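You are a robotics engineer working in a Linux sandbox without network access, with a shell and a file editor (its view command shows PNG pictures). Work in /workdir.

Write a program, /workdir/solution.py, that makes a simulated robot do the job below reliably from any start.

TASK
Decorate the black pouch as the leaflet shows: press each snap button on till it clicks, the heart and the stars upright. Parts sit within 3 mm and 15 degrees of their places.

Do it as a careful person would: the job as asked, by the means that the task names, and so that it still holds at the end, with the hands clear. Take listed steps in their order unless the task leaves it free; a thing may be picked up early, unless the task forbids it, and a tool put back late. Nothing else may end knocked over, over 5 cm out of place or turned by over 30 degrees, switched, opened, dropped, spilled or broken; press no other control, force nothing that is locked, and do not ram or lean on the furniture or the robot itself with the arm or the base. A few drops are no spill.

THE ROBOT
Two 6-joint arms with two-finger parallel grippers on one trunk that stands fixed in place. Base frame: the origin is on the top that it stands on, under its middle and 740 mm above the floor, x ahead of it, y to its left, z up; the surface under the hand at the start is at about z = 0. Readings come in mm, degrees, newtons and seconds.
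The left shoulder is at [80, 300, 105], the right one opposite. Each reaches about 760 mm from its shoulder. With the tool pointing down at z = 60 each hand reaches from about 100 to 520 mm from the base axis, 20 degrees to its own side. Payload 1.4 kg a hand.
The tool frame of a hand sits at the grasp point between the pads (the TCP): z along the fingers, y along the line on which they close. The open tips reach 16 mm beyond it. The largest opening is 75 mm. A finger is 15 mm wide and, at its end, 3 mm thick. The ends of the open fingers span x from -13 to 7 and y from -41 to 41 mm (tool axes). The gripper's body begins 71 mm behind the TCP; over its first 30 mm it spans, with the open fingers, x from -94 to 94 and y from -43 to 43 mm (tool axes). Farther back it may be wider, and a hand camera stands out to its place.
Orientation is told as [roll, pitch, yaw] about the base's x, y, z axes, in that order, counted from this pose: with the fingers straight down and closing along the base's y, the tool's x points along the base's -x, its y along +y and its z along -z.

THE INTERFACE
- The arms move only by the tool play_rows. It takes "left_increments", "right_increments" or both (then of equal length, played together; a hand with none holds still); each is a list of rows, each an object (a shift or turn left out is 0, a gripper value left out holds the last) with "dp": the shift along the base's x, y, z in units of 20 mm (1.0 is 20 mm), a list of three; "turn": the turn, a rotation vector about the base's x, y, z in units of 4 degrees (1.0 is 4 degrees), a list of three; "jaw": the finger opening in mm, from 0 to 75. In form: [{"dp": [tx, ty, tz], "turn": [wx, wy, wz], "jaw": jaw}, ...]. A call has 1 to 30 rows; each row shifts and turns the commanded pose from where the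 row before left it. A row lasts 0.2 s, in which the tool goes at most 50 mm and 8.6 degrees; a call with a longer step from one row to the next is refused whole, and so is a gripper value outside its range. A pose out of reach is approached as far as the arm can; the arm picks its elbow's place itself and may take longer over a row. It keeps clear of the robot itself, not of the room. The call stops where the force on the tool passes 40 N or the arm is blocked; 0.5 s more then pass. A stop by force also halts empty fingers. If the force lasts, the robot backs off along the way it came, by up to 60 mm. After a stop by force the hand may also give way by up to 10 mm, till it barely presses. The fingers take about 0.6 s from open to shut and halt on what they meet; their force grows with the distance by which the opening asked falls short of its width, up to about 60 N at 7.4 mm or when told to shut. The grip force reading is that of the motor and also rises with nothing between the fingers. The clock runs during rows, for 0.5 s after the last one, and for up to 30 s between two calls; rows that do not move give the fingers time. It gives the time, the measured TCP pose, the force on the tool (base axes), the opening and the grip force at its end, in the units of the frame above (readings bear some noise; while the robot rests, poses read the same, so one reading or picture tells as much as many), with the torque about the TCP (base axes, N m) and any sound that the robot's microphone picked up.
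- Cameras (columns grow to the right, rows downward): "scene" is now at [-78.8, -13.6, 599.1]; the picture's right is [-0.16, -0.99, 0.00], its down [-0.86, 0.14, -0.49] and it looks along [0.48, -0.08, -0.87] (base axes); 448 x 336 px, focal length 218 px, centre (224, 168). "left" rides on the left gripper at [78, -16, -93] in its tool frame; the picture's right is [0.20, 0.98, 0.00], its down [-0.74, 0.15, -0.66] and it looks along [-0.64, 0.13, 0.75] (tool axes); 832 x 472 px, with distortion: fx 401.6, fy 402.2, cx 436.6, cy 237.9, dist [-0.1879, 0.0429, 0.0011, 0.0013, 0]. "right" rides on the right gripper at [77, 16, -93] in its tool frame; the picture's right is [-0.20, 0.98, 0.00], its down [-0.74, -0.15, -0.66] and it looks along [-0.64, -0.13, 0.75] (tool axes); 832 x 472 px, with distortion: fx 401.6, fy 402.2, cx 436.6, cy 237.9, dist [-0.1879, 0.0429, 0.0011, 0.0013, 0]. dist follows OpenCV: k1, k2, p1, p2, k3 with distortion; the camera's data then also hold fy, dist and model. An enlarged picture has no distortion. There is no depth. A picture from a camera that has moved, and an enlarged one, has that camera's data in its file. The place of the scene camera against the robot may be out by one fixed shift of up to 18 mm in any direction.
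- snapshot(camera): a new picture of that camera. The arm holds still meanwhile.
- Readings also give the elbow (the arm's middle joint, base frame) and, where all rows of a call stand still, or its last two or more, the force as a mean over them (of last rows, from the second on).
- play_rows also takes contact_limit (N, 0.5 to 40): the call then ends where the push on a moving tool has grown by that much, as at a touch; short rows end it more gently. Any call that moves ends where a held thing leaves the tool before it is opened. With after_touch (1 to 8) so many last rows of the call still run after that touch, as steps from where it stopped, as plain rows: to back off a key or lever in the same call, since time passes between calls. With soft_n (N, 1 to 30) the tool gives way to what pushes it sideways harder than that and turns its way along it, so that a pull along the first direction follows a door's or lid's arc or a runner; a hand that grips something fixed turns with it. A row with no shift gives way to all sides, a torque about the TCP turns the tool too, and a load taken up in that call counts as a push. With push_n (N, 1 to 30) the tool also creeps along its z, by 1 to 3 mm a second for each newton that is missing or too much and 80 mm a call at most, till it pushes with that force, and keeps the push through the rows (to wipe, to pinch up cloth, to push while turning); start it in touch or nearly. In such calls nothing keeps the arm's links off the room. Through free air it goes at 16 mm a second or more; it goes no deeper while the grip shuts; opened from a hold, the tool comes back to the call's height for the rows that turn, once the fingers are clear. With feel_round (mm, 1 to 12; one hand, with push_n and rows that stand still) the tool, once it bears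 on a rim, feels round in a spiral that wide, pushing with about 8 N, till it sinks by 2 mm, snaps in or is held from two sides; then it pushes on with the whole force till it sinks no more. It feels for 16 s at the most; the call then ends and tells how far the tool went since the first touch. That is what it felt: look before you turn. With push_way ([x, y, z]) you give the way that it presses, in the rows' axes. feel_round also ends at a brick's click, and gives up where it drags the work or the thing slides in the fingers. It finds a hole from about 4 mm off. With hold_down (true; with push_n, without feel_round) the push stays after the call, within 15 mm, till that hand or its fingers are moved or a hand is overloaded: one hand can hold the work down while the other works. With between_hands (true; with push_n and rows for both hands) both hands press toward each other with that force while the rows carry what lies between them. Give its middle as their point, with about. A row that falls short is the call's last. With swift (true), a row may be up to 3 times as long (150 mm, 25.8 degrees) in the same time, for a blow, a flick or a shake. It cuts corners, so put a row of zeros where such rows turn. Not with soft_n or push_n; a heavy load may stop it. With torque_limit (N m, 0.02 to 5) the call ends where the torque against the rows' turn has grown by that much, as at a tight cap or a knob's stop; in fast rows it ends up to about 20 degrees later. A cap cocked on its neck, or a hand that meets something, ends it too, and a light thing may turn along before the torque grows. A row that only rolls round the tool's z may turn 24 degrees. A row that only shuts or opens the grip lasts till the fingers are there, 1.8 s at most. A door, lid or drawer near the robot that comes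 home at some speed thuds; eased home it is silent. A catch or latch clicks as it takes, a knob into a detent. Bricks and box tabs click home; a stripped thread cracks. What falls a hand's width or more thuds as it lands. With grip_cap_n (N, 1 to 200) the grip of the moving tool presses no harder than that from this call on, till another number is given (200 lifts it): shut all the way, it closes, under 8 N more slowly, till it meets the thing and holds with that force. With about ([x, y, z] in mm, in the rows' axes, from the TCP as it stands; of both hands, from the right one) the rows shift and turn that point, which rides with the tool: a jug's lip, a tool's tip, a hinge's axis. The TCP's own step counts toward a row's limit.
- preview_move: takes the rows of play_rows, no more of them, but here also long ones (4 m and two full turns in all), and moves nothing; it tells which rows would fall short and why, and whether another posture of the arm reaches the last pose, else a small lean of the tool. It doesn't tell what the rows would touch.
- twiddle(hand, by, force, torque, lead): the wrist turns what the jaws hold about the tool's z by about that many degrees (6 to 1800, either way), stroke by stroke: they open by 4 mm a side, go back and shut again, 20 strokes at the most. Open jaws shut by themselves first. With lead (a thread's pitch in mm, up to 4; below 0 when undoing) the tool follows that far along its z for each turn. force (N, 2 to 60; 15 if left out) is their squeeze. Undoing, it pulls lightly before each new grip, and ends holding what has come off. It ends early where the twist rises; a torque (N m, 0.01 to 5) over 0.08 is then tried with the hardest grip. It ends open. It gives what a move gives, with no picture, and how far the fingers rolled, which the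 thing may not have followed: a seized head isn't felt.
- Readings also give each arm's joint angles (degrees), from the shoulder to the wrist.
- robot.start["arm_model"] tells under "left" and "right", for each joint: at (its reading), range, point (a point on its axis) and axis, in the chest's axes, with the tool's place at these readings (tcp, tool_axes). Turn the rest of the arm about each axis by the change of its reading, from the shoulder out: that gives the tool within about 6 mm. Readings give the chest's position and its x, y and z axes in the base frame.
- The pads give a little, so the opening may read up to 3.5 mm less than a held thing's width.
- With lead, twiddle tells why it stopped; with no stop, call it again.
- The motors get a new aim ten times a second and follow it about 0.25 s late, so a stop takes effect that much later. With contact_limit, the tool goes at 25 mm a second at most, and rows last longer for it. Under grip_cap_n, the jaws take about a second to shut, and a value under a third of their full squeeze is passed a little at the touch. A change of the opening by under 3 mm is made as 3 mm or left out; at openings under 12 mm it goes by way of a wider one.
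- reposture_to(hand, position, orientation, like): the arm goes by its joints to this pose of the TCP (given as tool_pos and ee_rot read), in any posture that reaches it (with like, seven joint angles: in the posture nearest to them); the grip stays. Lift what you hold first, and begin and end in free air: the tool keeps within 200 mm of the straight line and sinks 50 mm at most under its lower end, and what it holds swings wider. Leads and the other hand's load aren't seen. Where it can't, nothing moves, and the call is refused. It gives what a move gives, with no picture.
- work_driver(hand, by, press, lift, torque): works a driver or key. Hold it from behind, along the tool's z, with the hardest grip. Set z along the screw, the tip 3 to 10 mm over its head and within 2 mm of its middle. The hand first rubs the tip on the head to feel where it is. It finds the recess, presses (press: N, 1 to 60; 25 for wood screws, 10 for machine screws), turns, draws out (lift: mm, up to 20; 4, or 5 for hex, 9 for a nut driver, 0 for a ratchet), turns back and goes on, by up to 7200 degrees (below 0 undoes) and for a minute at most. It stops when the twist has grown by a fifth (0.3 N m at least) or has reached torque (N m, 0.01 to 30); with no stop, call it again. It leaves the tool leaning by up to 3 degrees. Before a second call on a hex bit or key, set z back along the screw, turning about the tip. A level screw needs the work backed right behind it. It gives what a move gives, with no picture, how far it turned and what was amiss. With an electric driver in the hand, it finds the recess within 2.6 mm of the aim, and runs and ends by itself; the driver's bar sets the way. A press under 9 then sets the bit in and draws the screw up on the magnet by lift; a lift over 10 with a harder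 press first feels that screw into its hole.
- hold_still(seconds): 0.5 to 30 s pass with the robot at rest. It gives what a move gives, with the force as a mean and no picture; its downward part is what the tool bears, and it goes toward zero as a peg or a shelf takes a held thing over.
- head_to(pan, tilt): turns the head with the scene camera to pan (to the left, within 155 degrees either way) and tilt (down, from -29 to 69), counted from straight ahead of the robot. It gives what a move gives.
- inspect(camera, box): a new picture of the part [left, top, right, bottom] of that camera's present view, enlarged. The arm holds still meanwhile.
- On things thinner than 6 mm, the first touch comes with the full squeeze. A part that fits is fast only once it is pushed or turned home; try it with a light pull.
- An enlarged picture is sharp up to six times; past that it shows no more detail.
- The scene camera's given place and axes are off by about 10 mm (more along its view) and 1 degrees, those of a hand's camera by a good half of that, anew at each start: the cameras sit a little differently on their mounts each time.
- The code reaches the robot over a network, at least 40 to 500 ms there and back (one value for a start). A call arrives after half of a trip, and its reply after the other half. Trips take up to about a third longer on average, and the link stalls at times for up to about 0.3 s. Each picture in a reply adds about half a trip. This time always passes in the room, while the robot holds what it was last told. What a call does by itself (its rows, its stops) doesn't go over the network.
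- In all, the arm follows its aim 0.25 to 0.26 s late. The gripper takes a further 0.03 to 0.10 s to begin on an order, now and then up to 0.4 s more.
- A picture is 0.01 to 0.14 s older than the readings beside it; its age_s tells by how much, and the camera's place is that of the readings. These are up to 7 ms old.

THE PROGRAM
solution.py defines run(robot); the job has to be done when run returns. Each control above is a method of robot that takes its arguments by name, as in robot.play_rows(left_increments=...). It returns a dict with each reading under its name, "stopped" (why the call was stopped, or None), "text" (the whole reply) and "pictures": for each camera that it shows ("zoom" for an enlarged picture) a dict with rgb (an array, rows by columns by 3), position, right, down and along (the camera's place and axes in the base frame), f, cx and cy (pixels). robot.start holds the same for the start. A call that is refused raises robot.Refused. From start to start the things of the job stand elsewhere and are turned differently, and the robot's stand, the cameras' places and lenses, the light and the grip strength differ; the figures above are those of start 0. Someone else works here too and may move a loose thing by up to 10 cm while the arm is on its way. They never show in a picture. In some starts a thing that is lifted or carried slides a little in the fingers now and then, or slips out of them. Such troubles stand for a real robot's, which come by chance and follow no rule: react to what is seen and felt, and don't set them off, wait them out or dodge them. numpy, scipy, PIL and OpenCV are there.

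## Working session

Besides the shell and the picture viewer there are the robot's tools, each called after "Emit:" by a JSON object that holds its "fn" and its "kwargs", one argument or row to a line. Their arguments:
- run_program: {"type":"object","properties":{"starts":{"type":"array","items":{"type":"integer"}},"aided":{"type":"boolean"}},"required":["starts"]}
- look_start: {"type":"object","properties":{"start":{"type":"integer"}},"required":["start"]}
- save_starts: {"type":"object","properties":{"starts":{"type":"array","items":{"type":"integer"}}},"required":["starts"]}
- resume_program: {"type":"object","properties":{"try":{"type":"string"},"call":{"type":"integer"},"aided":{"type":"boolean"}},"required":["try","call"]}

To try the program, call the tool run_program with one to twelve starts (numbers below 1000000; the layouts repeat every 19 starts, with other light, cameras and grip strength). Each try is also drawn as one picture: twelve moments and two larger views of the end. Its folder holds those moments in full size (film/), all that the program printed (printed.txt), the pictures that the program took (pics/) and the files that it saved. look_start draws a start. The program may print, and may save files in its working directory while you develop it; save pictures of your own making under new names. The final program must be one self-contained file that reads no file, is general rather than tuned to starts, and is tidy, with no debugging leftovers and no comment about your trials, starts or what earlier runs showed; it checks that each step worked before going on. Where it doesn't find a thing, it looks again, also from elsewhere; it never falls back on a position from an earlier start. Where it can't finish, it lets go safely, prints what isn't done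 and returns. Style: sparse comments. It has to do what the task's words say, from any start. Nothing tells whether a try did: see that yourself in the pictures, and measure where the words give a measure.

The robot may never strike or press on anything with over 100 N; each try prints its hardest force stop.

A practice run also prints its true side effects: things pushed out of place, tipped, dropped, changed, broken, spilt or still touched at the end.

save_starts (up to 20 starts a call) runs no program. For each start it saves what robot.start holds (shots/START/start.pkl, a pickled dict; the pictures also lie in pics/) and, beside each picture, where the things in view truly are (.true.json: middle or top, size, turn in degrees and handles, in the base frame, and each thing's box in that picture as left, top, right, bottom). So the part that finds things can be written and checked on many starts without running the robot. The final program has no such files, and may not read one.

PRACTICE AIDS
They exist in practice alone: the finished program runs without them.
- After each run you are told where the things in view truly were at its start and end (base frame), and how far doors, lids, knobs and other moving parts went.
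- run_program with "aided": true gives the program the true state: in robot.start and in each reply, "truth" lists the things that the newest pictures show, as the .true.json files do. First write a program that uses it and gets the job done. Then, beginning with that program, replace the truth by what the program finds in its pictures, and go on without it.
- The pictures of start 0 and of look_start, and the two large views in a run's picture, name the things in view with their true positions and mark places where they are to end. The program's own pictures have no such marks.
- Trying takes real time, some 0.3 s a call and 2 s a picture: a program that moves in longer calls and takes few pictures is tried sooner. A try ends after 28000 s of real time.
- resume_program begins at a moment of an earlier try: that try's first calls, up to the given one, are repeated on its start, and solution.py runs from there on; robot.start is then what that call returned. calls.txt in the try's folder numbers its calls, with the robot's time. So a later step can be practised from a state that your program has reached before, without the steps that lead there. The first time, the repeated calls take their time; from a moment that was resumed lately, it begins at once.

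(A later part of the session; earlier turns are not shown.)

View /workdir/pics/a.png

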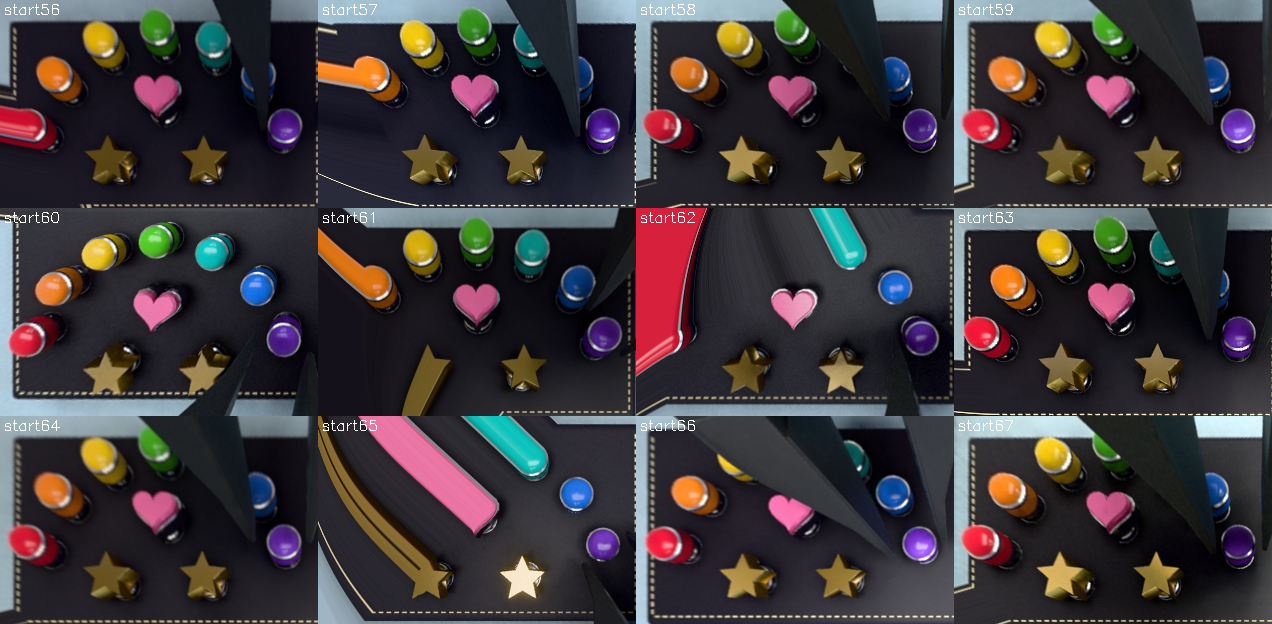

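```bash
cd /workdir && ls && wc -l src/*
```

```text
dev
pics
runs
shots
solution.py
src
src_bak7
src_bak8
src_bak9
start0
   260 src/a_geom.py
    68 src/c_finger.py
   325 src/d_button.py
   167 src/e_pouch.py
   145 src/f_room.py
   356 src/g_arm.py
   111 src/h_plan.py
   767 src/i_job.py
  2199 total
```

```bash
cd /workdir && cp -r src src_bak10 && cat src/i_job.py | sed -n 1,400p
```

```text
# ---------------------------------------------------------------- the job

Lead = namedtuple("Lead", "likeness kind place from_scene")
EXPECTED = 4.0
ROLLS = (0, 35, -35, 70, -70, 105, -105)
GOOD_FIT = 0.68
EDGE_LOSS = 0.006  # coloured edges show a little inside their place, so a button seems this much too far


class Job:
    def __init__(self, robot):
        self.link, self.room = Link(robot), Room()
        self.arms = [Arm(self.link, self.room, hand) for hand in SIDE]
        self.lens = View(robot.start["pictures"]["scene"])
        self.balance = mat_balance(self.lens, self.lens.pose, grid((110, 0), (60, 200), 8, 0).reshape(-1, 3))
        self.ready = []
        self.active = None
        self.pouch, self.pouch_key = None, 0
        self.seated, self.doubts = {}, []
        self.leads = []
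        self.start_step()
        self.note_arms()

    def start_step(self):
        self.relays = self.topples = self.vain_searches = 0
        self.tried, self.met, self.snaps = [], [], self.link.snaps
        for arm in self.arms:
            arm.setbacks = 0

    # ---- the two arms

    def note_arms(self):
        for arm, other in zip(self.arms, self.arms[::-1]):
            arm.neighbour = skeleton(other.hand, other.joints_now() if other.home is None else other.joints(other.standing(other.home)))

    def choose_home(self, arm, azimuths):
        """A place out of the way, as early in the list as the wall allows."""
        for azimuth in azimuths:
            stance = np.array([azimuth * SIDE[arm.hand], 230 if abs(azimuth) > 40 else 200, 125, 0, 0, 0])
            goal = arm.standing(stance)
            if arm.strain(goal) < 8 and arm.route(goal)[1] < 8:
                return stance
        return np.array([arm.joints_now()[0], 200, 130, 0, 0, 0])

    def use(self, arm):
        """Make way for an arm, or with None for the scene camera."""
        if self.active not in (None, arm):
            self.active.travel(self.active.standing(self.active.home))
        self.active = arm
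        if arm and arm not in self.ready:
            self.find_fingers(arm)
            self.ready.append(arm)
            if self.pouch is not None and self.visit_pouch(arm, [self.pouch[:3, 3]]):
                self.circle_pouch(arm)

    def find_fingers(self, arm):
        """Find where the camera truly sits on the hand, and its colour cast, over bare mat."""
        choices = []
        for azimuth in range(-75, 76, 15):
            for radius in (240, 290, 340):
                pose = arm.standing([azimuth, radius, 85, 0, 0, 0])
                bare = min(self.room.at(self.room.open, apply(pose, (-50, y, 0))) for y in (-55, 0, 55))
                choices.append((arm.strain(pose, 75) + (60 - min(bare, 60)) + abs(azimuth) / 50, pose))
        best = 0.0, None
        for _, pose in sorted(choices, key=lambda choice: choice[0])[:12:2]:
            arm.travel(pose, jaw=75)
            tool = inv(arm.eye_read)
            tool, share = fit_fingers(arm.zoom(apply(tool, (0, 0, 8)), 34), tool, arm.gap())
            note('fingers', h=arm.hand, tool=tool, share=share)
            best = max(best, (share, tool), key=lambda fit: fit[0])
            if share > 0.93:
                break
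        if best[0] < 0.6:
            raise Setback(f"the {arm.hand} camera doesn't show the fingertips clearly")
        arm.eye = inv(best[1])
        arm.balance = mat_balance(arm.look(), arm.camera(), self.room.cells[self.room.open > 15])

    # ---- looking from the head

    def scene(self, pan, tilt, zoom=1.0):
        self.link.call("head_to", pan=pan, tilt=tilt)
        middle = self.lens.size / 2
        view = self.link.picture("scene", None if zoom == 1 else np.r_[middle - middle / zoom, middle + middle / zoom])
        self.room.add(view, self.balance, robot_mask(view, {arm.hand: arm.joints_now() for arm in self.arms}))
        note('scene', J={arm.hand: arm.joints_now() for arm in self.arms}, zoom=zoom)
        return view

    def begin(self):
        """Map the table, park the arms and find the pouch."""
        for arm in self.arms:
            arm.home, self.active = None, arm
            arm.travel(arm.standing([np.clip(arm.joints_now()[0], -20, 20), 200, 130, 0, 0, 0]))
            self.note_arms()
        for tilt, pans in ((52, (25, -25)), (52, (0, 60, -60)), (38, (0, 45, -45))):
            for pan in pans:
                self.scene(pan, tilt)
            if self.room.find_bounds():
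                break
        for arm in self.arms:
            self.active = arm
            arm.home = self.choose_home(arm, (130, 110, 90, 70, 50, 20, 0, -15) if self.room.wall else ())
            arm.travel(arm.standing(arm.home))
            self.note_arms()
        self.active = None
        self.survey()
        for place in self.room.dark_places():
            arm = self.nearest_arm(place)
            self.use(arm)
            if self.visit_pouch(arm, [place]):
                return self.circle_pouch(arm)
        raise Setback("the pouch isn't to be seen")

    def survey(self):
        self.use(None)
        self.leads = [lead for lead in self.leads if not lead.from_scene]
        views = [self.scene(pan, tilt, 2.0) for pan, tilt in ((55, 46), (0, 62), (-55, 46))]
        self.room.find_bounds()
        for view in views:
            self.add_leads(view, view.pose, self.balance, True)

    def add_leads(self, view, camera, balance, from_scene):
        for kind, place, likeness, mat in spot_buttons(view, camera, balance):
            on_pouch = self.pouch is not None and beyond_pouch(self.pouch, place) < 15
            likeness *= 0.15 + 0.85 * max(mat, 0.5 * on_pouch)
            higher = on_plane(frame(None, camera[:3, 3]), place - camera[:3, 3], SOCKET_TOP + 7)
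            if likeness > 0.1 and self.room.open_table(place) and not self.is_seated(kind, higher, 16):
                self.leads.append(Lead(likeness, kind, place, from_scene))

    def is_seated(self, kind, place, radius):
        """Whether what is seen at a place may be a button that is on the pouch already."""
        return any(norm((apply(self.pouch, SOCKETS[step]) - place)[:2]) < radius * (1.5 if STEPS[step][0] == kind else 1)
                   for step in self.seated)

    # ---- the pouch

    def look_from(self, arm, place, height, rolls=ROLLS, backs=(12,)):
        """The cost and the best pose for looking at a place."""
        azimuth = heading(place - foot(arm.hand))
        best = 3 * BARRED, None
        for back in backs:
            for roll in rolls:
                for tilt in (0, -12, -24, 12, 24):
                    rot = rz(azimuth + roll) @ ry(tilt) @ DOWN
                    pose = frame(rot, place * [1, 1, 0] + rz(azimuth + roll)[:, 0] * (back + 0.9 * height * np.tan(np.radians(tilt))) + height * UP)
                    cost = arm.strain(pose, 75) + abs(roll) / 60 + abs(tilt) / 10 + abs(back - backs[0]) / 15
                    best = min(best, (cost, pose), key=lambda choice: choice[0])
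            if best[0] < 6:
                break
        return best

    def find_pouch(self, arm, view, seated, middle):
        """The camera's pose in the pouch's frame and the sockets' shares, or None."""
        camera = arm.camera()
        fits = [search_pouch(view, camera, arm.balance, middle, 210, seated)]
        if self.pouch is not None:
            fits.append(fit_pouch(view, inv(self.pouch) @ camera, seated))
        quality, pose, shares = fit_pouch(view, max(fits, key=lambda fit: fit[0])[1], seated)
        note('pouch', h=arm.hand, q=quality, pose=pose, seated=dict(seated), cam=camera, shares=shares)
        unmoved = self.pouch is not None and norm(twist(inv(self.pouch) @ camera @ inv(pose))) < 6
        return (pose, shares) if quality > (2.8 if unmoved else 3.8) else None

    def see_pouch(self, arm, middle=None):
        """Measure the pouch from where the hand is; gives the picture, or None."""
        view = arm.look()
        middle = self.pouch[:2, 3] if middle is None else middle
        found = self.find_pouch(arm, view, self.seated, middle)
        if found is None:
            return None
        seen = arm.camera() @ inv(found[0])
        first = not any(flat for *_, flat, _ in arm.sights)
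        if not first and (norm((seen - self.pouch)[:2, 3]) > 14 or abs(turn_of(seen @ inv(self.pouch))[2]) > 5):
            self.pouch_key += 1
        tie = middle if first and norm(seen[:2, 3] - middle) < 45 else None
        arm.learn(inv(found[0]), ("pouch", self.pouch_key), True, tie)
        self.pouch = arm.camera() @ inv(found[0])
        return view

    def visit_pouch(self, arm, places):
        """Go and look for the pouch at some places."""
        for place in places:
            for rolls in (ROLLS, (60, -60, 90, -90)):
                cost, pose = self.look_from(arm, place, 90, rolls, (0, -50, -100, -150, -200))
                if cost < BARRED:
                    arm.travel(pose, jaw=None if arm.width else 75)
                    if self.see_pouch(arm, place[:2]):
                        return True
        return False

    def circle_pouch(self, arm):
        """See the pouch from both sides, which shows an arm its errors."""
        for rolls in ((45, 25, 65), (-45, -25, -65)):
            cost, pose = self.look_from(arm, self.pouch[:3, 3], 70, rolls, (0, -50, -100))
            if cost < 20:
                arm.travel(pose)
                self.see_pouch(arm)

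    def regain_pouch(self, arm):
        if not self.visit_pouch(arm, [self.pouch[:3, 3]]):
            self.survey()
            self.use(arm)
            if not self.visit_pouch(arm, self.room.dark_places()):
                raise Setback("the pouch isn't to be seen")

    # ---- finding a button

    def nearest_arm(self, place):
        choices = [(self.look_from(arm, place, TRAVEL, backs=(12, -30, -80))[0] + norm((place - foot(arm.hand))[:2]) / 100
                    + 2 * (arm is not self.active) + arm.reluctance() / 4, arm) for arm in self.arms]
        return min(choices, key=lambda choice: choice[0])[1]

    def floor_at(self, place):
        return 14.0 * (beyond_pouch(self.pouch, place) < 0)

    def measure(self, arm, kind, place):
        """How well a button of that kind fits what the hand's camera shows at a place, and its pose in the camera's frame."""
        camera = arm.camera()
        view = arm.zoom(apply(inv(camera), place), 26)
        hues = hue_map(view, arm.balance)
        scale = view.f[0] / apply(inv(camera), place)[2]

        def masks(pixels, close):
            labels, largest = patches(pixels, close * scale)
            return [labels == k for k in largest[:2] if 14 < (labels == k).sum() / scale ** 2 < 900]

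        coloured = [mask for pixels in colour_maps(hues, kind) for mask in masks(pixels, 2.5)
                    if abs(np.median(wrap(hues[0][mask] - COLOURS[kind][0]))) < 0.65 * COLOURS[kind][1]]
        trials = [(0.03 * tipped, mask, SHAPES[kind], tipped) for tipped in (False, True) for mask in coloured]
        if kind == "heart":
            tint = tints(view, arm.balance)
            trials += [(0.08, mask, HEART_BACK, False) for pixels in (metal_map(tint), ~mat_map(tint)) for mask in masks(pixels, 0)]
        best = 0.0, None
        for doubt, mask, shape, tipped in trials:
            if doubt and best[0] > 0.84:
                break
            for image in contrasts(view, kind, shape):
                pose, quality = measure_button(view, image, mask, shape, camera, self.floor_at(place), tipped)
                best = max(best, (quality - doubt, pose), key=lambda fit: fit[0])
        note('measure', h=arm.hand, kind=kind, q=best[0], pose=best[1], cam=camera, balance=arm.balance, place=place)
        return best[0], stud_side(view, best[1]) if kind == "star" and best[0] > GOOD_FIT else best[1]

    def peer(self, arm, lead, rolls):
        """Look for a lead's button from one side. Gives how well it shows and its pose."""
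        likeness, kind, place, from_scene = lead
        expected = likeness == EXPECTED
        for _ in range(2):
            cost, pose = self.look_from(arm, place, TRAVEL, rolls, (12, -30, -80))
            if cost >= BARRED:
                break
            arm.travel(pose, jaw=75)
            before = len(self.leads)
            self.add_leads(arm.look(), arm.camera(), arm.balance, False)
            near = [new for new in self.leads[before:] if new.kind == kind and norm((new.place - place)[:2]) < (130 if expected else 70)]
            if not near:
                break
            sights = []
            for new in sorted(near, key=lambda new: norm((new.place - place)[:2]) / 100 - new.likeness)[:3 if expected else 1]:
                if all(quality <= GOOD_FIT and norm(new.place - spot) > 10 for quality, _, spot in sights):
                    sights.append((*self.measure(arm, kind, new.place), new.place))
            quality, local, spot = max(sights, key=lambda sight: sight[0])
            if quality > GOOD_FIT:
                button = arm.camera() @ local
                if self.is_seated(kind, button[:3, 3], 9):
                    break
                if lean_of(button) < 25 and abs(button[2, 3]) < 7:
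                    arm.learn(local, object(), False, place if from_scene and norm((spot - place)[:2]) < 40 else None)
                if plainness(kind, inv(local)[:3, 3]) < 0.3:
                    quality = GOOD_FIT + quality / 20
                return quality, arm.camera() @ local
            if norm((spot - place)[:2]) < 22:
                return quality, None
            place, from_scene = spot, False
        return 0.0, None

    def examine(self, arm, lead):
        """Go and look for a lead's button, from more sides if it ought to be there or shows ill. Gives its pose, or None."""
        self.use(arm)
        best = 0.0, None
        for rolls in (ROLLS, (70, 105, 35), (-70, -105, -35)):
            best = max(best, self.peer(arm, lead, rolls), key=lambda sight: sight[0])
            if best[0] > 0.76 or (best[0] < 0.52 and lead.likeness < EXPECTED):
                break
        return best[1]

    def leads_for(self, kind):
        """The places where a button may be, the likeliest first."""
        taken = [max((lead for lead in self.leads if lead.kind == other), key=lambda lead: lead.likeness, default=None)
                 for other in COLOURS if other not in (kind, "star")]

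        def worth(lead):
            claimed = any(other and 0.5 < other.likeness and norm(other.place - lead.place) < 14 for other in taken)
            return (lead.likeness + 0.3 * lead.from_scene) * (0.4 if claimed else 1)

        return sorted((lead for lead in self.leads if lead.kind == kind), key=worth, reverse=True)

    def expect(self, kind, place):
        self.leads.append(Lead(EXPECTED, kind, np.r_[place[:2], 10.0], False))
        return self.leads[-1]

    def forget(self, kind, place, radius):
        self.leads = [lead for lead in self.leads if kind not in (None, lead.kind) or norm((lead.place - place)[:2]) > radius]

    def sweep(self):
        """Look over the table with the hands' cameras, a picture at each turn."""
        for arm in sorted(self.arms, key=lambda arm: arm is not self.active):
            for azimuth, radius, roll in ((75, 215, 0), (25, 215, 0), (-25, 215, 0), (-70, 215, 0), (40, 230, 100), (40, 230, -100), (-40, 230, -100), (110, 215, 0)):
                pose = arm.standing([azimuth * SIDE[arm.hand], radius, 135, 0, 0, roll * SIDE[arm.hand]])
                if arm.strain(pose, 75) < 20 and arm.route(pose)[1] < 20:
                    self.use(arm)
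                    arm.travel(pose, jaw=0)
                    self.add_leads(arm.look(), arm.camera(), arm.balance, False)
                    yield

    def searches(self):
        """Look further and further; at each turn, the least likeness that is worth a closer look."""
        yield 0.3
        self.survey()
        yield 0.3
        for _ in self.sweep():
            yield 0.3
        yield 0.0

    def locate(self, kind):
        """Find a loose button. Gives the arm that is over it and its pose."""
        expected = [lead for lead in self.leads_for(kind) if lead.likeness == EXPECTED][:1]
        for least in self.searches():
            for _ in range(6):
                leads = [lead for lead in self.leads_for(kind) if lead.likeness > least]
                if not leads:
                    break
                arm = self.nearest_arm(leads[0].place)
                try:
                    button = self.examine(arm, leads[0])
                finally:
                    self.forget(kind, leads[0].place, 30)
                if button is not None:
                    self.forget(kind, button[:3, 3], 30)
                    self.expect(kind, apply(button, SHAPES[kind].middle))
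                    return arm, button
        self.leads += expected
        self.vain_searches += 1
        raise Setback(f"no loose {kind} button is to be seen")

    # ---- taking it

    def neighbours(self, place):
        """The things round a loose button, as place and radius."""
        things = [(lead.place, 13) for lead in self.leads if lead.likeness > 0.5 and 24 < norm((lead.place - place)[:2]) < 70]
        return things + self.met + [(apply(self.pouch, SOCKETS[step]), 13) for step in self.seated]

    def topple(self, arm, kind, button):
        """Push over a button that stands on its edge, so that it falls on its stud. False if there is no room for that."""
        middle, way = apply(button, SHAPES[kind].middle), -unit(button[:3, 2] * [1, 1, 0])
        tip = np.r_[middle[:2], apply(button, SHAPES[kind].hull)[:, 2].min() + 15 - 3 * self.topples]
        things, choices = self.neighbours(middle), []
        if (self.room.at(self.room.wide_open, [middle + 18 * way, middle - 24 * way]) < (20, 8)).any():
            return False
        for spin in SPINS:
            for tilt in (0, -15, 15):
                rot = rz(heading(way) + spin) @ ry(tilt) @ DOWN
                start, end, landing = (frame(rot, tip + along * way - TIP * rot[:, 2]) for along in (-24, 4, 22))
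                cost = (arm.strain(start, 0) + arm.strain(end, 0) + arm.strain(start @ frame(None, (0, 0, -28)), 0) + abs(tilt) / 5
                        + 6 * abs(way @ rot[:, 0]) + crowding(start, 0, things) + crowding(landing, 0, things))
                choices.append((cost, start, end))
        cost, start, end = min(choices, key=lambda choice: choice[0])
        note('topple', kind=kind, h=arm.hand, cost=cost, button=button)
        if cost > 50:
            return False
        self.topples += 1
        arm.travel(start @ frame(None, (0, 0, -28)), jaw=0)
        arm.reach(start, (2, 2, 1.5))
        arm.glide(end, 4.0)
        arm.rise()
        return True

    def choose_grasp(self, step, button, arms):
        """The cost, the arm, the tool's pose in the button's frame and the width that suit the whole step best."""
        kind = STEPS[step][0]
        things = self.neighbours(apply(button, SHAPES[kind].middle))
        floor = apply(button, SHAPES[kind].hull)[:, 2].min()
        best, onward = (3 * BARRED, None, None, None), {}
        for arm in arms:
            for price, grasp, width, name in grasps(kind, button):
                tool = button @ grasp
                cost = price + arm.strain(tool, width + OPENING) + 1.5 * (arm is not self.active)
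                if cost >= BARRED or cost + arm.reluctance() >= best[0]:
                    continue
                cost += arm.strain(tool @ frame(None, (0, 0, -26)), width + OPENING)
                if floor < 6:
                    cost += squeeze(self.room.at(self.room.wide_open, apply(tool, fingertips(width + OPENING))).min(), 14)
                if cost >= BARRED:
                    continue
                cost += crowding(tool, width + OPENING, things) + (arm.joints(tool)[5] / 80) ** 2
                cost += 6 * sum(norm(turn_of(tool @ inv(old))) < 25 for old in self.tried)
                if (arm, name) not in onward:
                    lean = angle(grasp[:3, 2], -UP)
                    direct = best_seat(arm, step, inv(grasp), width, self.pouch, self.seated)[0] if lean < 30 else BARRED
                    onward[arm, name] = min(direct, self.relay_price() + 0.3 * max(0, lean - 30) + falls_back(lean - 41))
                best = min(best, (cost + onward[arm, name] + arm.reluctance(), arm, grasp, width), key=lambda choice: choice[0])
```

```bash
cd /workdir && cat src/i_job.py | sed -n 400,770p
```

```text
                best = min(best, (cost + onward[arm, name] + arm.reluctance(), arm, grasp, width), key=lambda choice: choice[0])
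        note('grasp' if best[1] else 'nograsp', kind=kind, cost=best[0], h=best[1] and best[1].hand, grasp=best[2], button=button)
        return best

    def relay_price(self):
        return 22.0 + 15 * self.relays

    def refit(self, arm, kind, held, spread, search, either_side=False):
        """Measure a button anew, from its pose in the tool's frame. Gives that, or None, and the share that fits."""
        tool = inv(arm.eye)
        view = arm.zoom(apply(tool @ held, SHAPES[kind].middle), 19 + search)
        shape, fits = shape_seen(kind, tool @ held), []
        for wider, image in product((1, 2), contrasts(view, kind, shape)):
            pose, share = fit_button(view, image, shape, tool @ held, np.array(spread) * wider, (tool, arm.gap()),
                                     (2.5,) * wider + (2, 1.5, 1, 0.6, 0.5), search * wider)
            pose, share = fit_button(view, image, shape, pose, spread, (tool, arm.gap()), (1, 0.6, 0.5), 0.4)
            fits.append((share, pose))
            if share > 0.82:
                break
        share, pose = max(fits, key=lambda fit: fit[0])
        note('fit', h=arm.hand, kind=kind, pose=pose, prior=tool @ held, q=share, fingers=(tool, arm.gap()), cam=arm.camera(), spread=spread, search=search)
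        if share < 0.62:
            return None, share
        pose = shifted(pose, -EDGE_LOSS * pose[:3, 3])
        return arm.eye @ (stud_side(view, pose, True) if kind == "star" and either_side else pose), share

    def check_hold(self, arm, kind):
        """Measure how the held button sits in the fingers now."""
        held, share = self.refit(arm, kind, arm.held, (3, 3, 3, 8, 8, 8), 4)
        if share < 0.8 and angle(arm.held[:3, 2], -UP) > 40 and arm.gap() > arm.width - 4.5:
            return
        if held is None:
            arm.held = None
            raise Setback(f"the {kind} button has slipped")
        old, new = (apply(pose, SHAPES[kind].middle) for pose in (arm.held, held))
        sight = unit(old - arm.eye[:3, 3])
        across = new - old - sight * (sight @ (new - old))
        if share < min(arm.surety, 0.92) and norm(across) < 1.5:
            # Glare and dark reflections make a button seem smaller or larger, and so farther or nearer.
            arm.held = shifted(arm.held, across)
        else:
            arm.held, arm.surety = held, share

    def take(self, arm, kind, button, grasp, width):
        self.tried.append(button @ grasp)
        arm.travel(button @ grasp @ frame(None, (0, 0, -26)), jaw=width + OPENING)
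        least = 0.0
        for k, search in enumerate((7, 3, 3, 3, 3)):
            back = max(least, drawn_back(kind, button, grasp, width))
            aim = grasp @ frame(None, (0, 0, -back))
            met = arm.reach(button @ aim @ frame(None, (0, 0, -18 * (k == 0))), (2, 2, 1) if k else 4)
            held, _ = self.refit(arm, kind, inv(arm.pose()) @ button, (4, 4, 4, *[4 if 35 < lean_of(button) < 160 else 1.5] * 2, 4), search, True)
            if held is None or norm(turn_of(inv(button) @ arm.pose() @ held)) > 25:
                raise Setback(f"the {kind} button doesn't lie as it did")
            button = arm.pose() @ held
            miss = (held @ aim)[:3, 3]
            if met is not None:
                short = (inv(met) @ button @ aim)[2, 3]
                if short > 5:
                    self.met += [(apply(button @ aim, (0, side * (arm.gap() / 2 + 2), TIP)), 7) for side in (-1, 1)]
                    raise Setback(f"the {arm.hand} hand has met something")
                least = back + max(short, 0) + 0.5
            if (np.abs(miss) < np.array([2.2, 2.5, 1.4 if met is None else 3.0]) * (1 + max(0, k - 1) / 5)).all():
                break
        else:
            raise Setback(f"the fingers don't get round the {kind} button")
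        arm.trim(miss[1])
        held, arm.width = inv(arm.pose()) @ button, width
        arm.jaw(0)
        note('shut', miss=miss, gap=arm.gap(), held=held)
        if not width - 4.5 < arm.gap() < width + 2.5:
            arm.let_go()
            raise Setback(f"the fingers didn't shut on the {kind} button")
        self.forget(kind, button[:3, 3], 50)
        self.forget(None, button[:3, 3], 18)
        arm.held, arm.surety = held, 0.0
        arm.climb(shifted(arm.pose(), 14 * UP))
        self.check_hold(arm, kind)

    def fetch(self, step):
        """Find a step's button and pick it up. Gives the arm that holds it."""
        kind = STEPS[step][0]
        while True:
            arm, button = self.locate(kind)
            cost, taker, grasp, width = self.choose_grasp(step, button, self.arms)
            awkward = on_edge(button) and (cost > 90 or arm.setbacks > 1)
            if not (awkward and self.topples < 2 and self.topple(arm, kind, button)):
                break
        if taker not in (None, arm):
            button = self.examine(taker, self.expect(kind, apply(button, SHAPES[kind].middle)))
            if button is None:
                raise Setback(f"the {kind} button isn't where it was")
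            _, taker, grasp, width = self.choose_grasp(step, button, [taker])
        if taker is None:
            raise Setback(f"no hand can get at the {kind} button")
        self.take(taker, kind, button, grasp, width)
        return taker

    # ---- putting it down

    def bare_spots(self, arm):
        """Places on the mat near an arm that have room round them."""
        room = self.room
        return [spot for spot in room.cells[::7, ::7].reshape(-1, 3) if room.at(room.open, spot) > 40
                and norm(spot - foot(arm.hand)) < 520 and room.at(room.outside, spot) < -70 and room.open_table(spot)
                and all(norm((lead.place - spot)[:2]) > 50 for lead in self.leads if lead.likeness > 0.5)
                and beyond_pouch(self.pouch, spot) > 40]

    def put_away(self, arm, kind):
        """Put down what the fingers hold, however it sits in them."""
        choices = []
        for spot in self.bare_spots(arm):
            pose = frame(rz(heading(spot - foot(arm.hand))) @ DOWN, spot + (TIP + 20) * UP)
            choices.append((arm.strain(pose) + norm(spot - arm.pose()[:3, 3]) / 100 - min(self.room.at(self.room.open, spot), 80) / 20, pose))
        cost, pose = min(choices, key=lambda choice: choice[0], default=(BARRED, None))
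        if cost > BARRED / 2:
            raise Setback(f"there is no room to put the {kind} button down")
        arm.travel(pose)
        arm.glide(pose)
        arm.push(2, 10)
        self.expect(kind, pose[:3, 3])
        arm.let_go()

    def set_down(self, arm, step):
        """Put the held button on the bare mat, as upright as may be, where it is handier."""
        kind, held, width = STEPS[step][0], arm.held, arm.width
        lean = angle(held[:3, 2], -UP)
        spots = self.bare_spots(arm)
        finishers = []
        for other in self.arms:
            for price, grasp, wide, name in grasps(kind, resting(kind, rx(-HEART_LEAN * (kind == "heart")), np.zeros(3))):
                if name[1] in (-18, 0, 18) and all(name != f[4] or other is not f[1] for f in finishers):
                    finishers.append((price + best_seat(other, step, inv(grasp), wide, self.pouch, self.seated)[0], other, grasp, wide, name))
        _, other, grasp, wide, _ = min(finishers, key=lambda finisher: finisher[0])
        spots.sort(key=lambda spot: max(abs(norm(spot - foot(a.hand)) - 300) for a in (arm, other)) - 0.7 * min(self.room.at(self.room.open, spot), 110))
        period = SHAPES[kind].period or 18
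        best = (3 * BARRED,)
        for spot in spots[:14]:
            after = [other.strain(tool, wide + OPENING) + abs(other.joints(tool)[5]) / 50 if other.joints(tool) is not None else BARRED
                     for tool in (resting(kind, rz(spin), spot) @ grasp for spin in SPINS)]
            for slant in {min(lean, most) for most in (25, 33, 41)}:
                for spin in SPINS:
                    rot = rz(spin) @ DOWN @ align(turn(unit(np.cross(-UP, held[:3, 2])) * slant) @ -UP, -UP)
                    button = resting(kind, rot @ held[:3, :3], spot)
                    tool = button @ inv(held)
                    cost = arm.strain(tool, width + 7) + 0.5 * (min(lean, 41) - slant)
                    if cost < min(best[0], BARRED):
                        turned = round(heading(button[:3, 0]) / 18)
                        cost += falls_back(lean - slant)
                        cost += arm.strain(arm.raised(tool), width) + abs(arm.joints(tool)[5]) / 80 - 0.05 * min(self.room.at(self.room.open, spot), 90)
                        cost += min(after[(turned + k) % len(SPINS)] for k in range(0, len(SPINS), period // 18)) / (1 if lean < 60 else 20)
                        best = min(best, (cost, button), key=lambda choice: choice[0])
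        self.relays += 1
        if best[0] >= 2 * BARRED:
            return self.put_away(arm, kind)
        tool, spot = best[1] @ inv(held), apply(best[1], SHAPES[kind].middle)
        note('relay', kind=kind, h=arm.hand, button=best[1], cost=best[0], lean=lean)
        arm.travel(tool)
        self.check_hold(arm, kind)
        tool = resting(kind, (tool @ arm.held)[:3, :3], spot) @ inv(arm.held)
        arm.glide(shifted(tool, 9 * UP))
        arm.push(2, 8)
        self.expect(kind, spot)
        arm.let_go()

    # ---- pressing it on

    def seat_for(self, arm, step):
        """The best seat for the held button, or None if it had better be taken anew."""
        if angle(arm.held[:3, 2], -UP) > 33 or lowest_tip(arm.held, arm.gap()) < -1.5:
            return None
        cost, seat = best_seat(arm, step, arm.held, arm.width, self.pouch, self.seated)
        return seat if cost < min(self.relay_price() + 5, BARRED) else None

    def hover(self, arm, step, seat):
        """Bring the held button over its socket and measure both. Gives the seat, or None as seat_for does."""
        for _ in range(5):
            if seat is None:
                seat = self.seat_for(arm, step)
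                if seat is None:
                    return None
                arm.travel(self.pouch @ seat @ inv(arm.held))
            base = self.pouch @ seat @ inv(arm.held)
            arm.creep(base, 19, 1.5, 3)
            if not self.see_pouch(arm):
                self.regain_pouch(arm)
                seat = None
                continue
            self.check_hold(arm, STEPS[step][0])
            goal = self.pouch @ seat @ inv(arm.held)
            off, turned = norm((goal - base)[:3, 3]), norm(turn_of(goal @ inv(base)))
            if off > 25 or turned > 12 or arm.strain(goal, arm.gap()) >= BARRED or self.seat_for(arm, step) is None:
                seat = None
            elif off < 8 and turned < 6:
                return seat
        raise Setback(f"the {STEPS[step][0]} button doesn't come to rest over its socket")

    def push_in(self, arm, base, forces):
        """Lower the stud on to the socket and push till it snaps, which it tells; the hand ends unloaded."""
        snaps = self.link.snaps
        arm.creep(base, 2.5, 0.4)
        arm.trim((inv(arm.pose()) @ shifted(base, 2.5 * UP))[1, 3])
        note('aimed', miss=inv(base) @ arm.pose())
        if arm.gap() < arm.width - 4.5:
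            arm.held = None
            raise Setback("the button has turned in the fingers")
        for force in forces:
            if self.link.snaps == snaps:
                arm.push(force, 8)
                note('push', force=force, text=self.link.state['text'], z=(arm.pose() - base)[2, 3], F=arm.reading('wrist_force'))
        arm.push(1, 10)
        return self.link.snaps > snaps

    def stud_depth(self, arm, step):
        """How far the stud seems to be from the level of the socket's top along the line of sight, or None."""
        found = self.find_pouch(arm, arm.look(), self.seated, self.pouch[:2, 3])
        self.check_hold(arm, STEPS[step][0])
        if found is None:
            return None
        tool, held = found[0] @ inv(arm.eye), arm.held
        sight = unit((held - arm.eye)[:3, 3])
        note('touch', stud=inv(frame(None, SOCKETS[step])) @ tool @ held, deeper=(SOCKET_TOP - (tool @ held)[2, 3]) / (tool[:3, :3] @ sight)[2])
        return (SOCKET_TOP - (tool @ held)[2, 3]) / (tool[:3, :3] @ sight)[2]

    def lift_off(self, arm, step):
        """Lift the button after a push that didn't snap. False if the pouch comes along."""
        arm.play([{}])
        arm.ease()
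        low = arm.pose()[2, 3]
        arm.climb(shifted(arm.pose(), 18 * UP))
        depth = self.stud_depth(arm, step)
        return depth is None or depth > 2 or arm.pose()[2, 3] < low + 10

    def press(self, arm, step):
        """Press the held button on. False if it has to be taken anew."""
        seat, distance = None, None
        for attempt, aside in enumerate(((0, 0), (0, 0), (0, 0), (0, 1.5), (0, -1.5))):
            seat = self.hover(arm, step, seat)
            if seat is None:
                return False
            sight = (arm.held - arm.eye)[:3, 3]
            deeper = 0.0 if distance is None else np.clip(distance - norm(sight), -6, 4)
            stud = shifted(arm.held, deeper * unit(sight) + (*aside, 0))
            note('attempt', deeper=deeper)
            snaps, stuck = self.link.snaps, False
            try:
                if not self.push_in(arm, self.pouch @ seat @ inv(stud), (14, 24 if attempt < 2 else 30)):
                    # The stud rests on the socket's top, which tells how far from the camera it truly is.
                    depth = self.stud_depth(arm, step)
                    distance = distance if depth is None else depth + norm((arm.held - arm.eye)[:3, 3])
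                    stuck = not self.lift_off(arm, step)
                if stuck:
                    arm.push(24, 10)
                    arm.push(1, 10)
            finally:
                self.pouch_key += 1
                if stuck or self.link.snaps > snaps:
                    self.seated[step] = heading(seat[:3, 0])
            if step in self.seated:
                note('snapped', step=step, held=arm.held, eye=arm.eye, spin=self.seated[step])
                return True
            if angle(arm.held[:3, 2], -UP) > 22 or lowest_tip(arm.held, arm.gap()) < 0:
                break
        return False

    def confirm(self, arm, step):
        """See that a button has stayed on, in its place and upright."""
        kind, view = STEPS[step][0], self.see_pouch(arm)
        seat = self.pouch @ seated_pose(step, self.seated[step])
        button = self.refit(arm, kind, inv(arm.pose()) @ seat, (1.5, 1.5, 1.5, 2, 2, 8), 3)[0] if view else None
        note('confirm', step=step, kind=kind, seat=seat, button=None if button is None else arm.pose() @ button, cam=inv(self.pouch) @ arm.camera())
        others = {other: spin for other, spin in self.seated.items() if other != step}
        loose = self.link.snaps <= self.snaps
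        if button is not None and not (loose and self.link.popped):
            off = inv(seat) @ arm.pose() @ button
            self.seated[step] += heading(off[:3, 0]) * (SHAPES[kind] is not ROUND)
            if norm(off[:2, 3]) < 3 and abs(wrap(self.seated[step], SHAPES[kind].period or 1)) < 15:
                return
        elif view:
            found = self.find_pouch(arm, view, others, self.pouch[:2, 3])
            loose |= bool(found and found[1][step] > 0.75)
        if loose:
            self.seated, self.snaps, self.link.popped = others, self.link.snaps, False
            self.expect(kind, seat[:3, 3])
            raise Setback(f"the {kind} button didn't stay on")
        self.doubts.append(step)

    # ---- the whole

    def holder(self):
        return next((arm for arm in self.arms if arm.width), None)

    def do_step(self, step):
        while step not in self.seated:
            if self.vain_searches > 2:
                raise Setback(f"no loose {STEPS[step][0]} button is to be seen")
            if self.relays > 7:
                raise Setback(f"the {STEPS[step][0]} button doesn't go on")
            arm = self.holder() or self.fetch(step)
            self.use(arm)
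            if arm.held is None:
                self.put_away(arm, STEPS[step][0])
            elif not self.press(arm, step):
                self.set_down(arm, step)
        if self.holder():
            self.holder().let_go()
        self.confirm(self.active, step)

    def recover(self, step):
        """Get the working hand clear after a setback, and see whether it still holds its button."""
        arm = self.active
        if arm is None:
            return
        arm.setbacks += 1
        if arm.width and step in self.seated:
            arm.push(1, 10)
            return arm.let_go()
        if arm.width:
            arm.jaw(0)
            if arm.gap() < 5:
                self.expect(STEPS[step][0], arm.pose()[:3, 3])
                arm.held = arm.width = None
        if arm.pose()[2, 3] < 45:
            arm.back_off()
        arm.rise()

    def insist(self, action, step):
        """Do something, trying again after setbacks."""
        for _ in range(12):
            try:
                return action()
            except TROUBLES as trouble:
                reason = trouble
                note('setback', text=traceback.format_exc() if not isinstance(trouble, Setback) else str(trouble), step=step)
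            with suppress(*TROUBLES):
                self.recover(step)
        raise Setback(reason)

    def decorate(self):
        self.insist(self.begin, 0)
        for step in range(len(STEPS)):
            self.start_step()
            self.insist(lambda: self.do_step(step), step)

    def finish(self):
        """Leave nothing in the hands, park them and say what isn't done."""
        left = [step for step in range(len(STEPS)) if step not in self.seated]
        step = left[0] if left else len(STEPS) - 1
        with suppress(Setback):
            self.insist(lambda: self.holder() and self.put_away(self.holder(), STEPS[step][0]), step)
        if all(arm.home is not None for arm in self.arms):
            with suppress(Setback):
                self.insist(lambda: self.use(None), step)
        for step in left:
            print(f"Not done: the {STEPS[step][0]} button is not on.")
        for step in self.doubts:
            print(f"The {STEPS[step][0]} button snapped in, but no picture confirmed its place and turn.")
        if not left:
            print("All ten buttons snapped in.")


def run(robot):
    job = Job(robot)
    try:
        job.decorate()
    except Setback as setback:
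        print(f"Stopped: {setback}.")
    job.finish()
```

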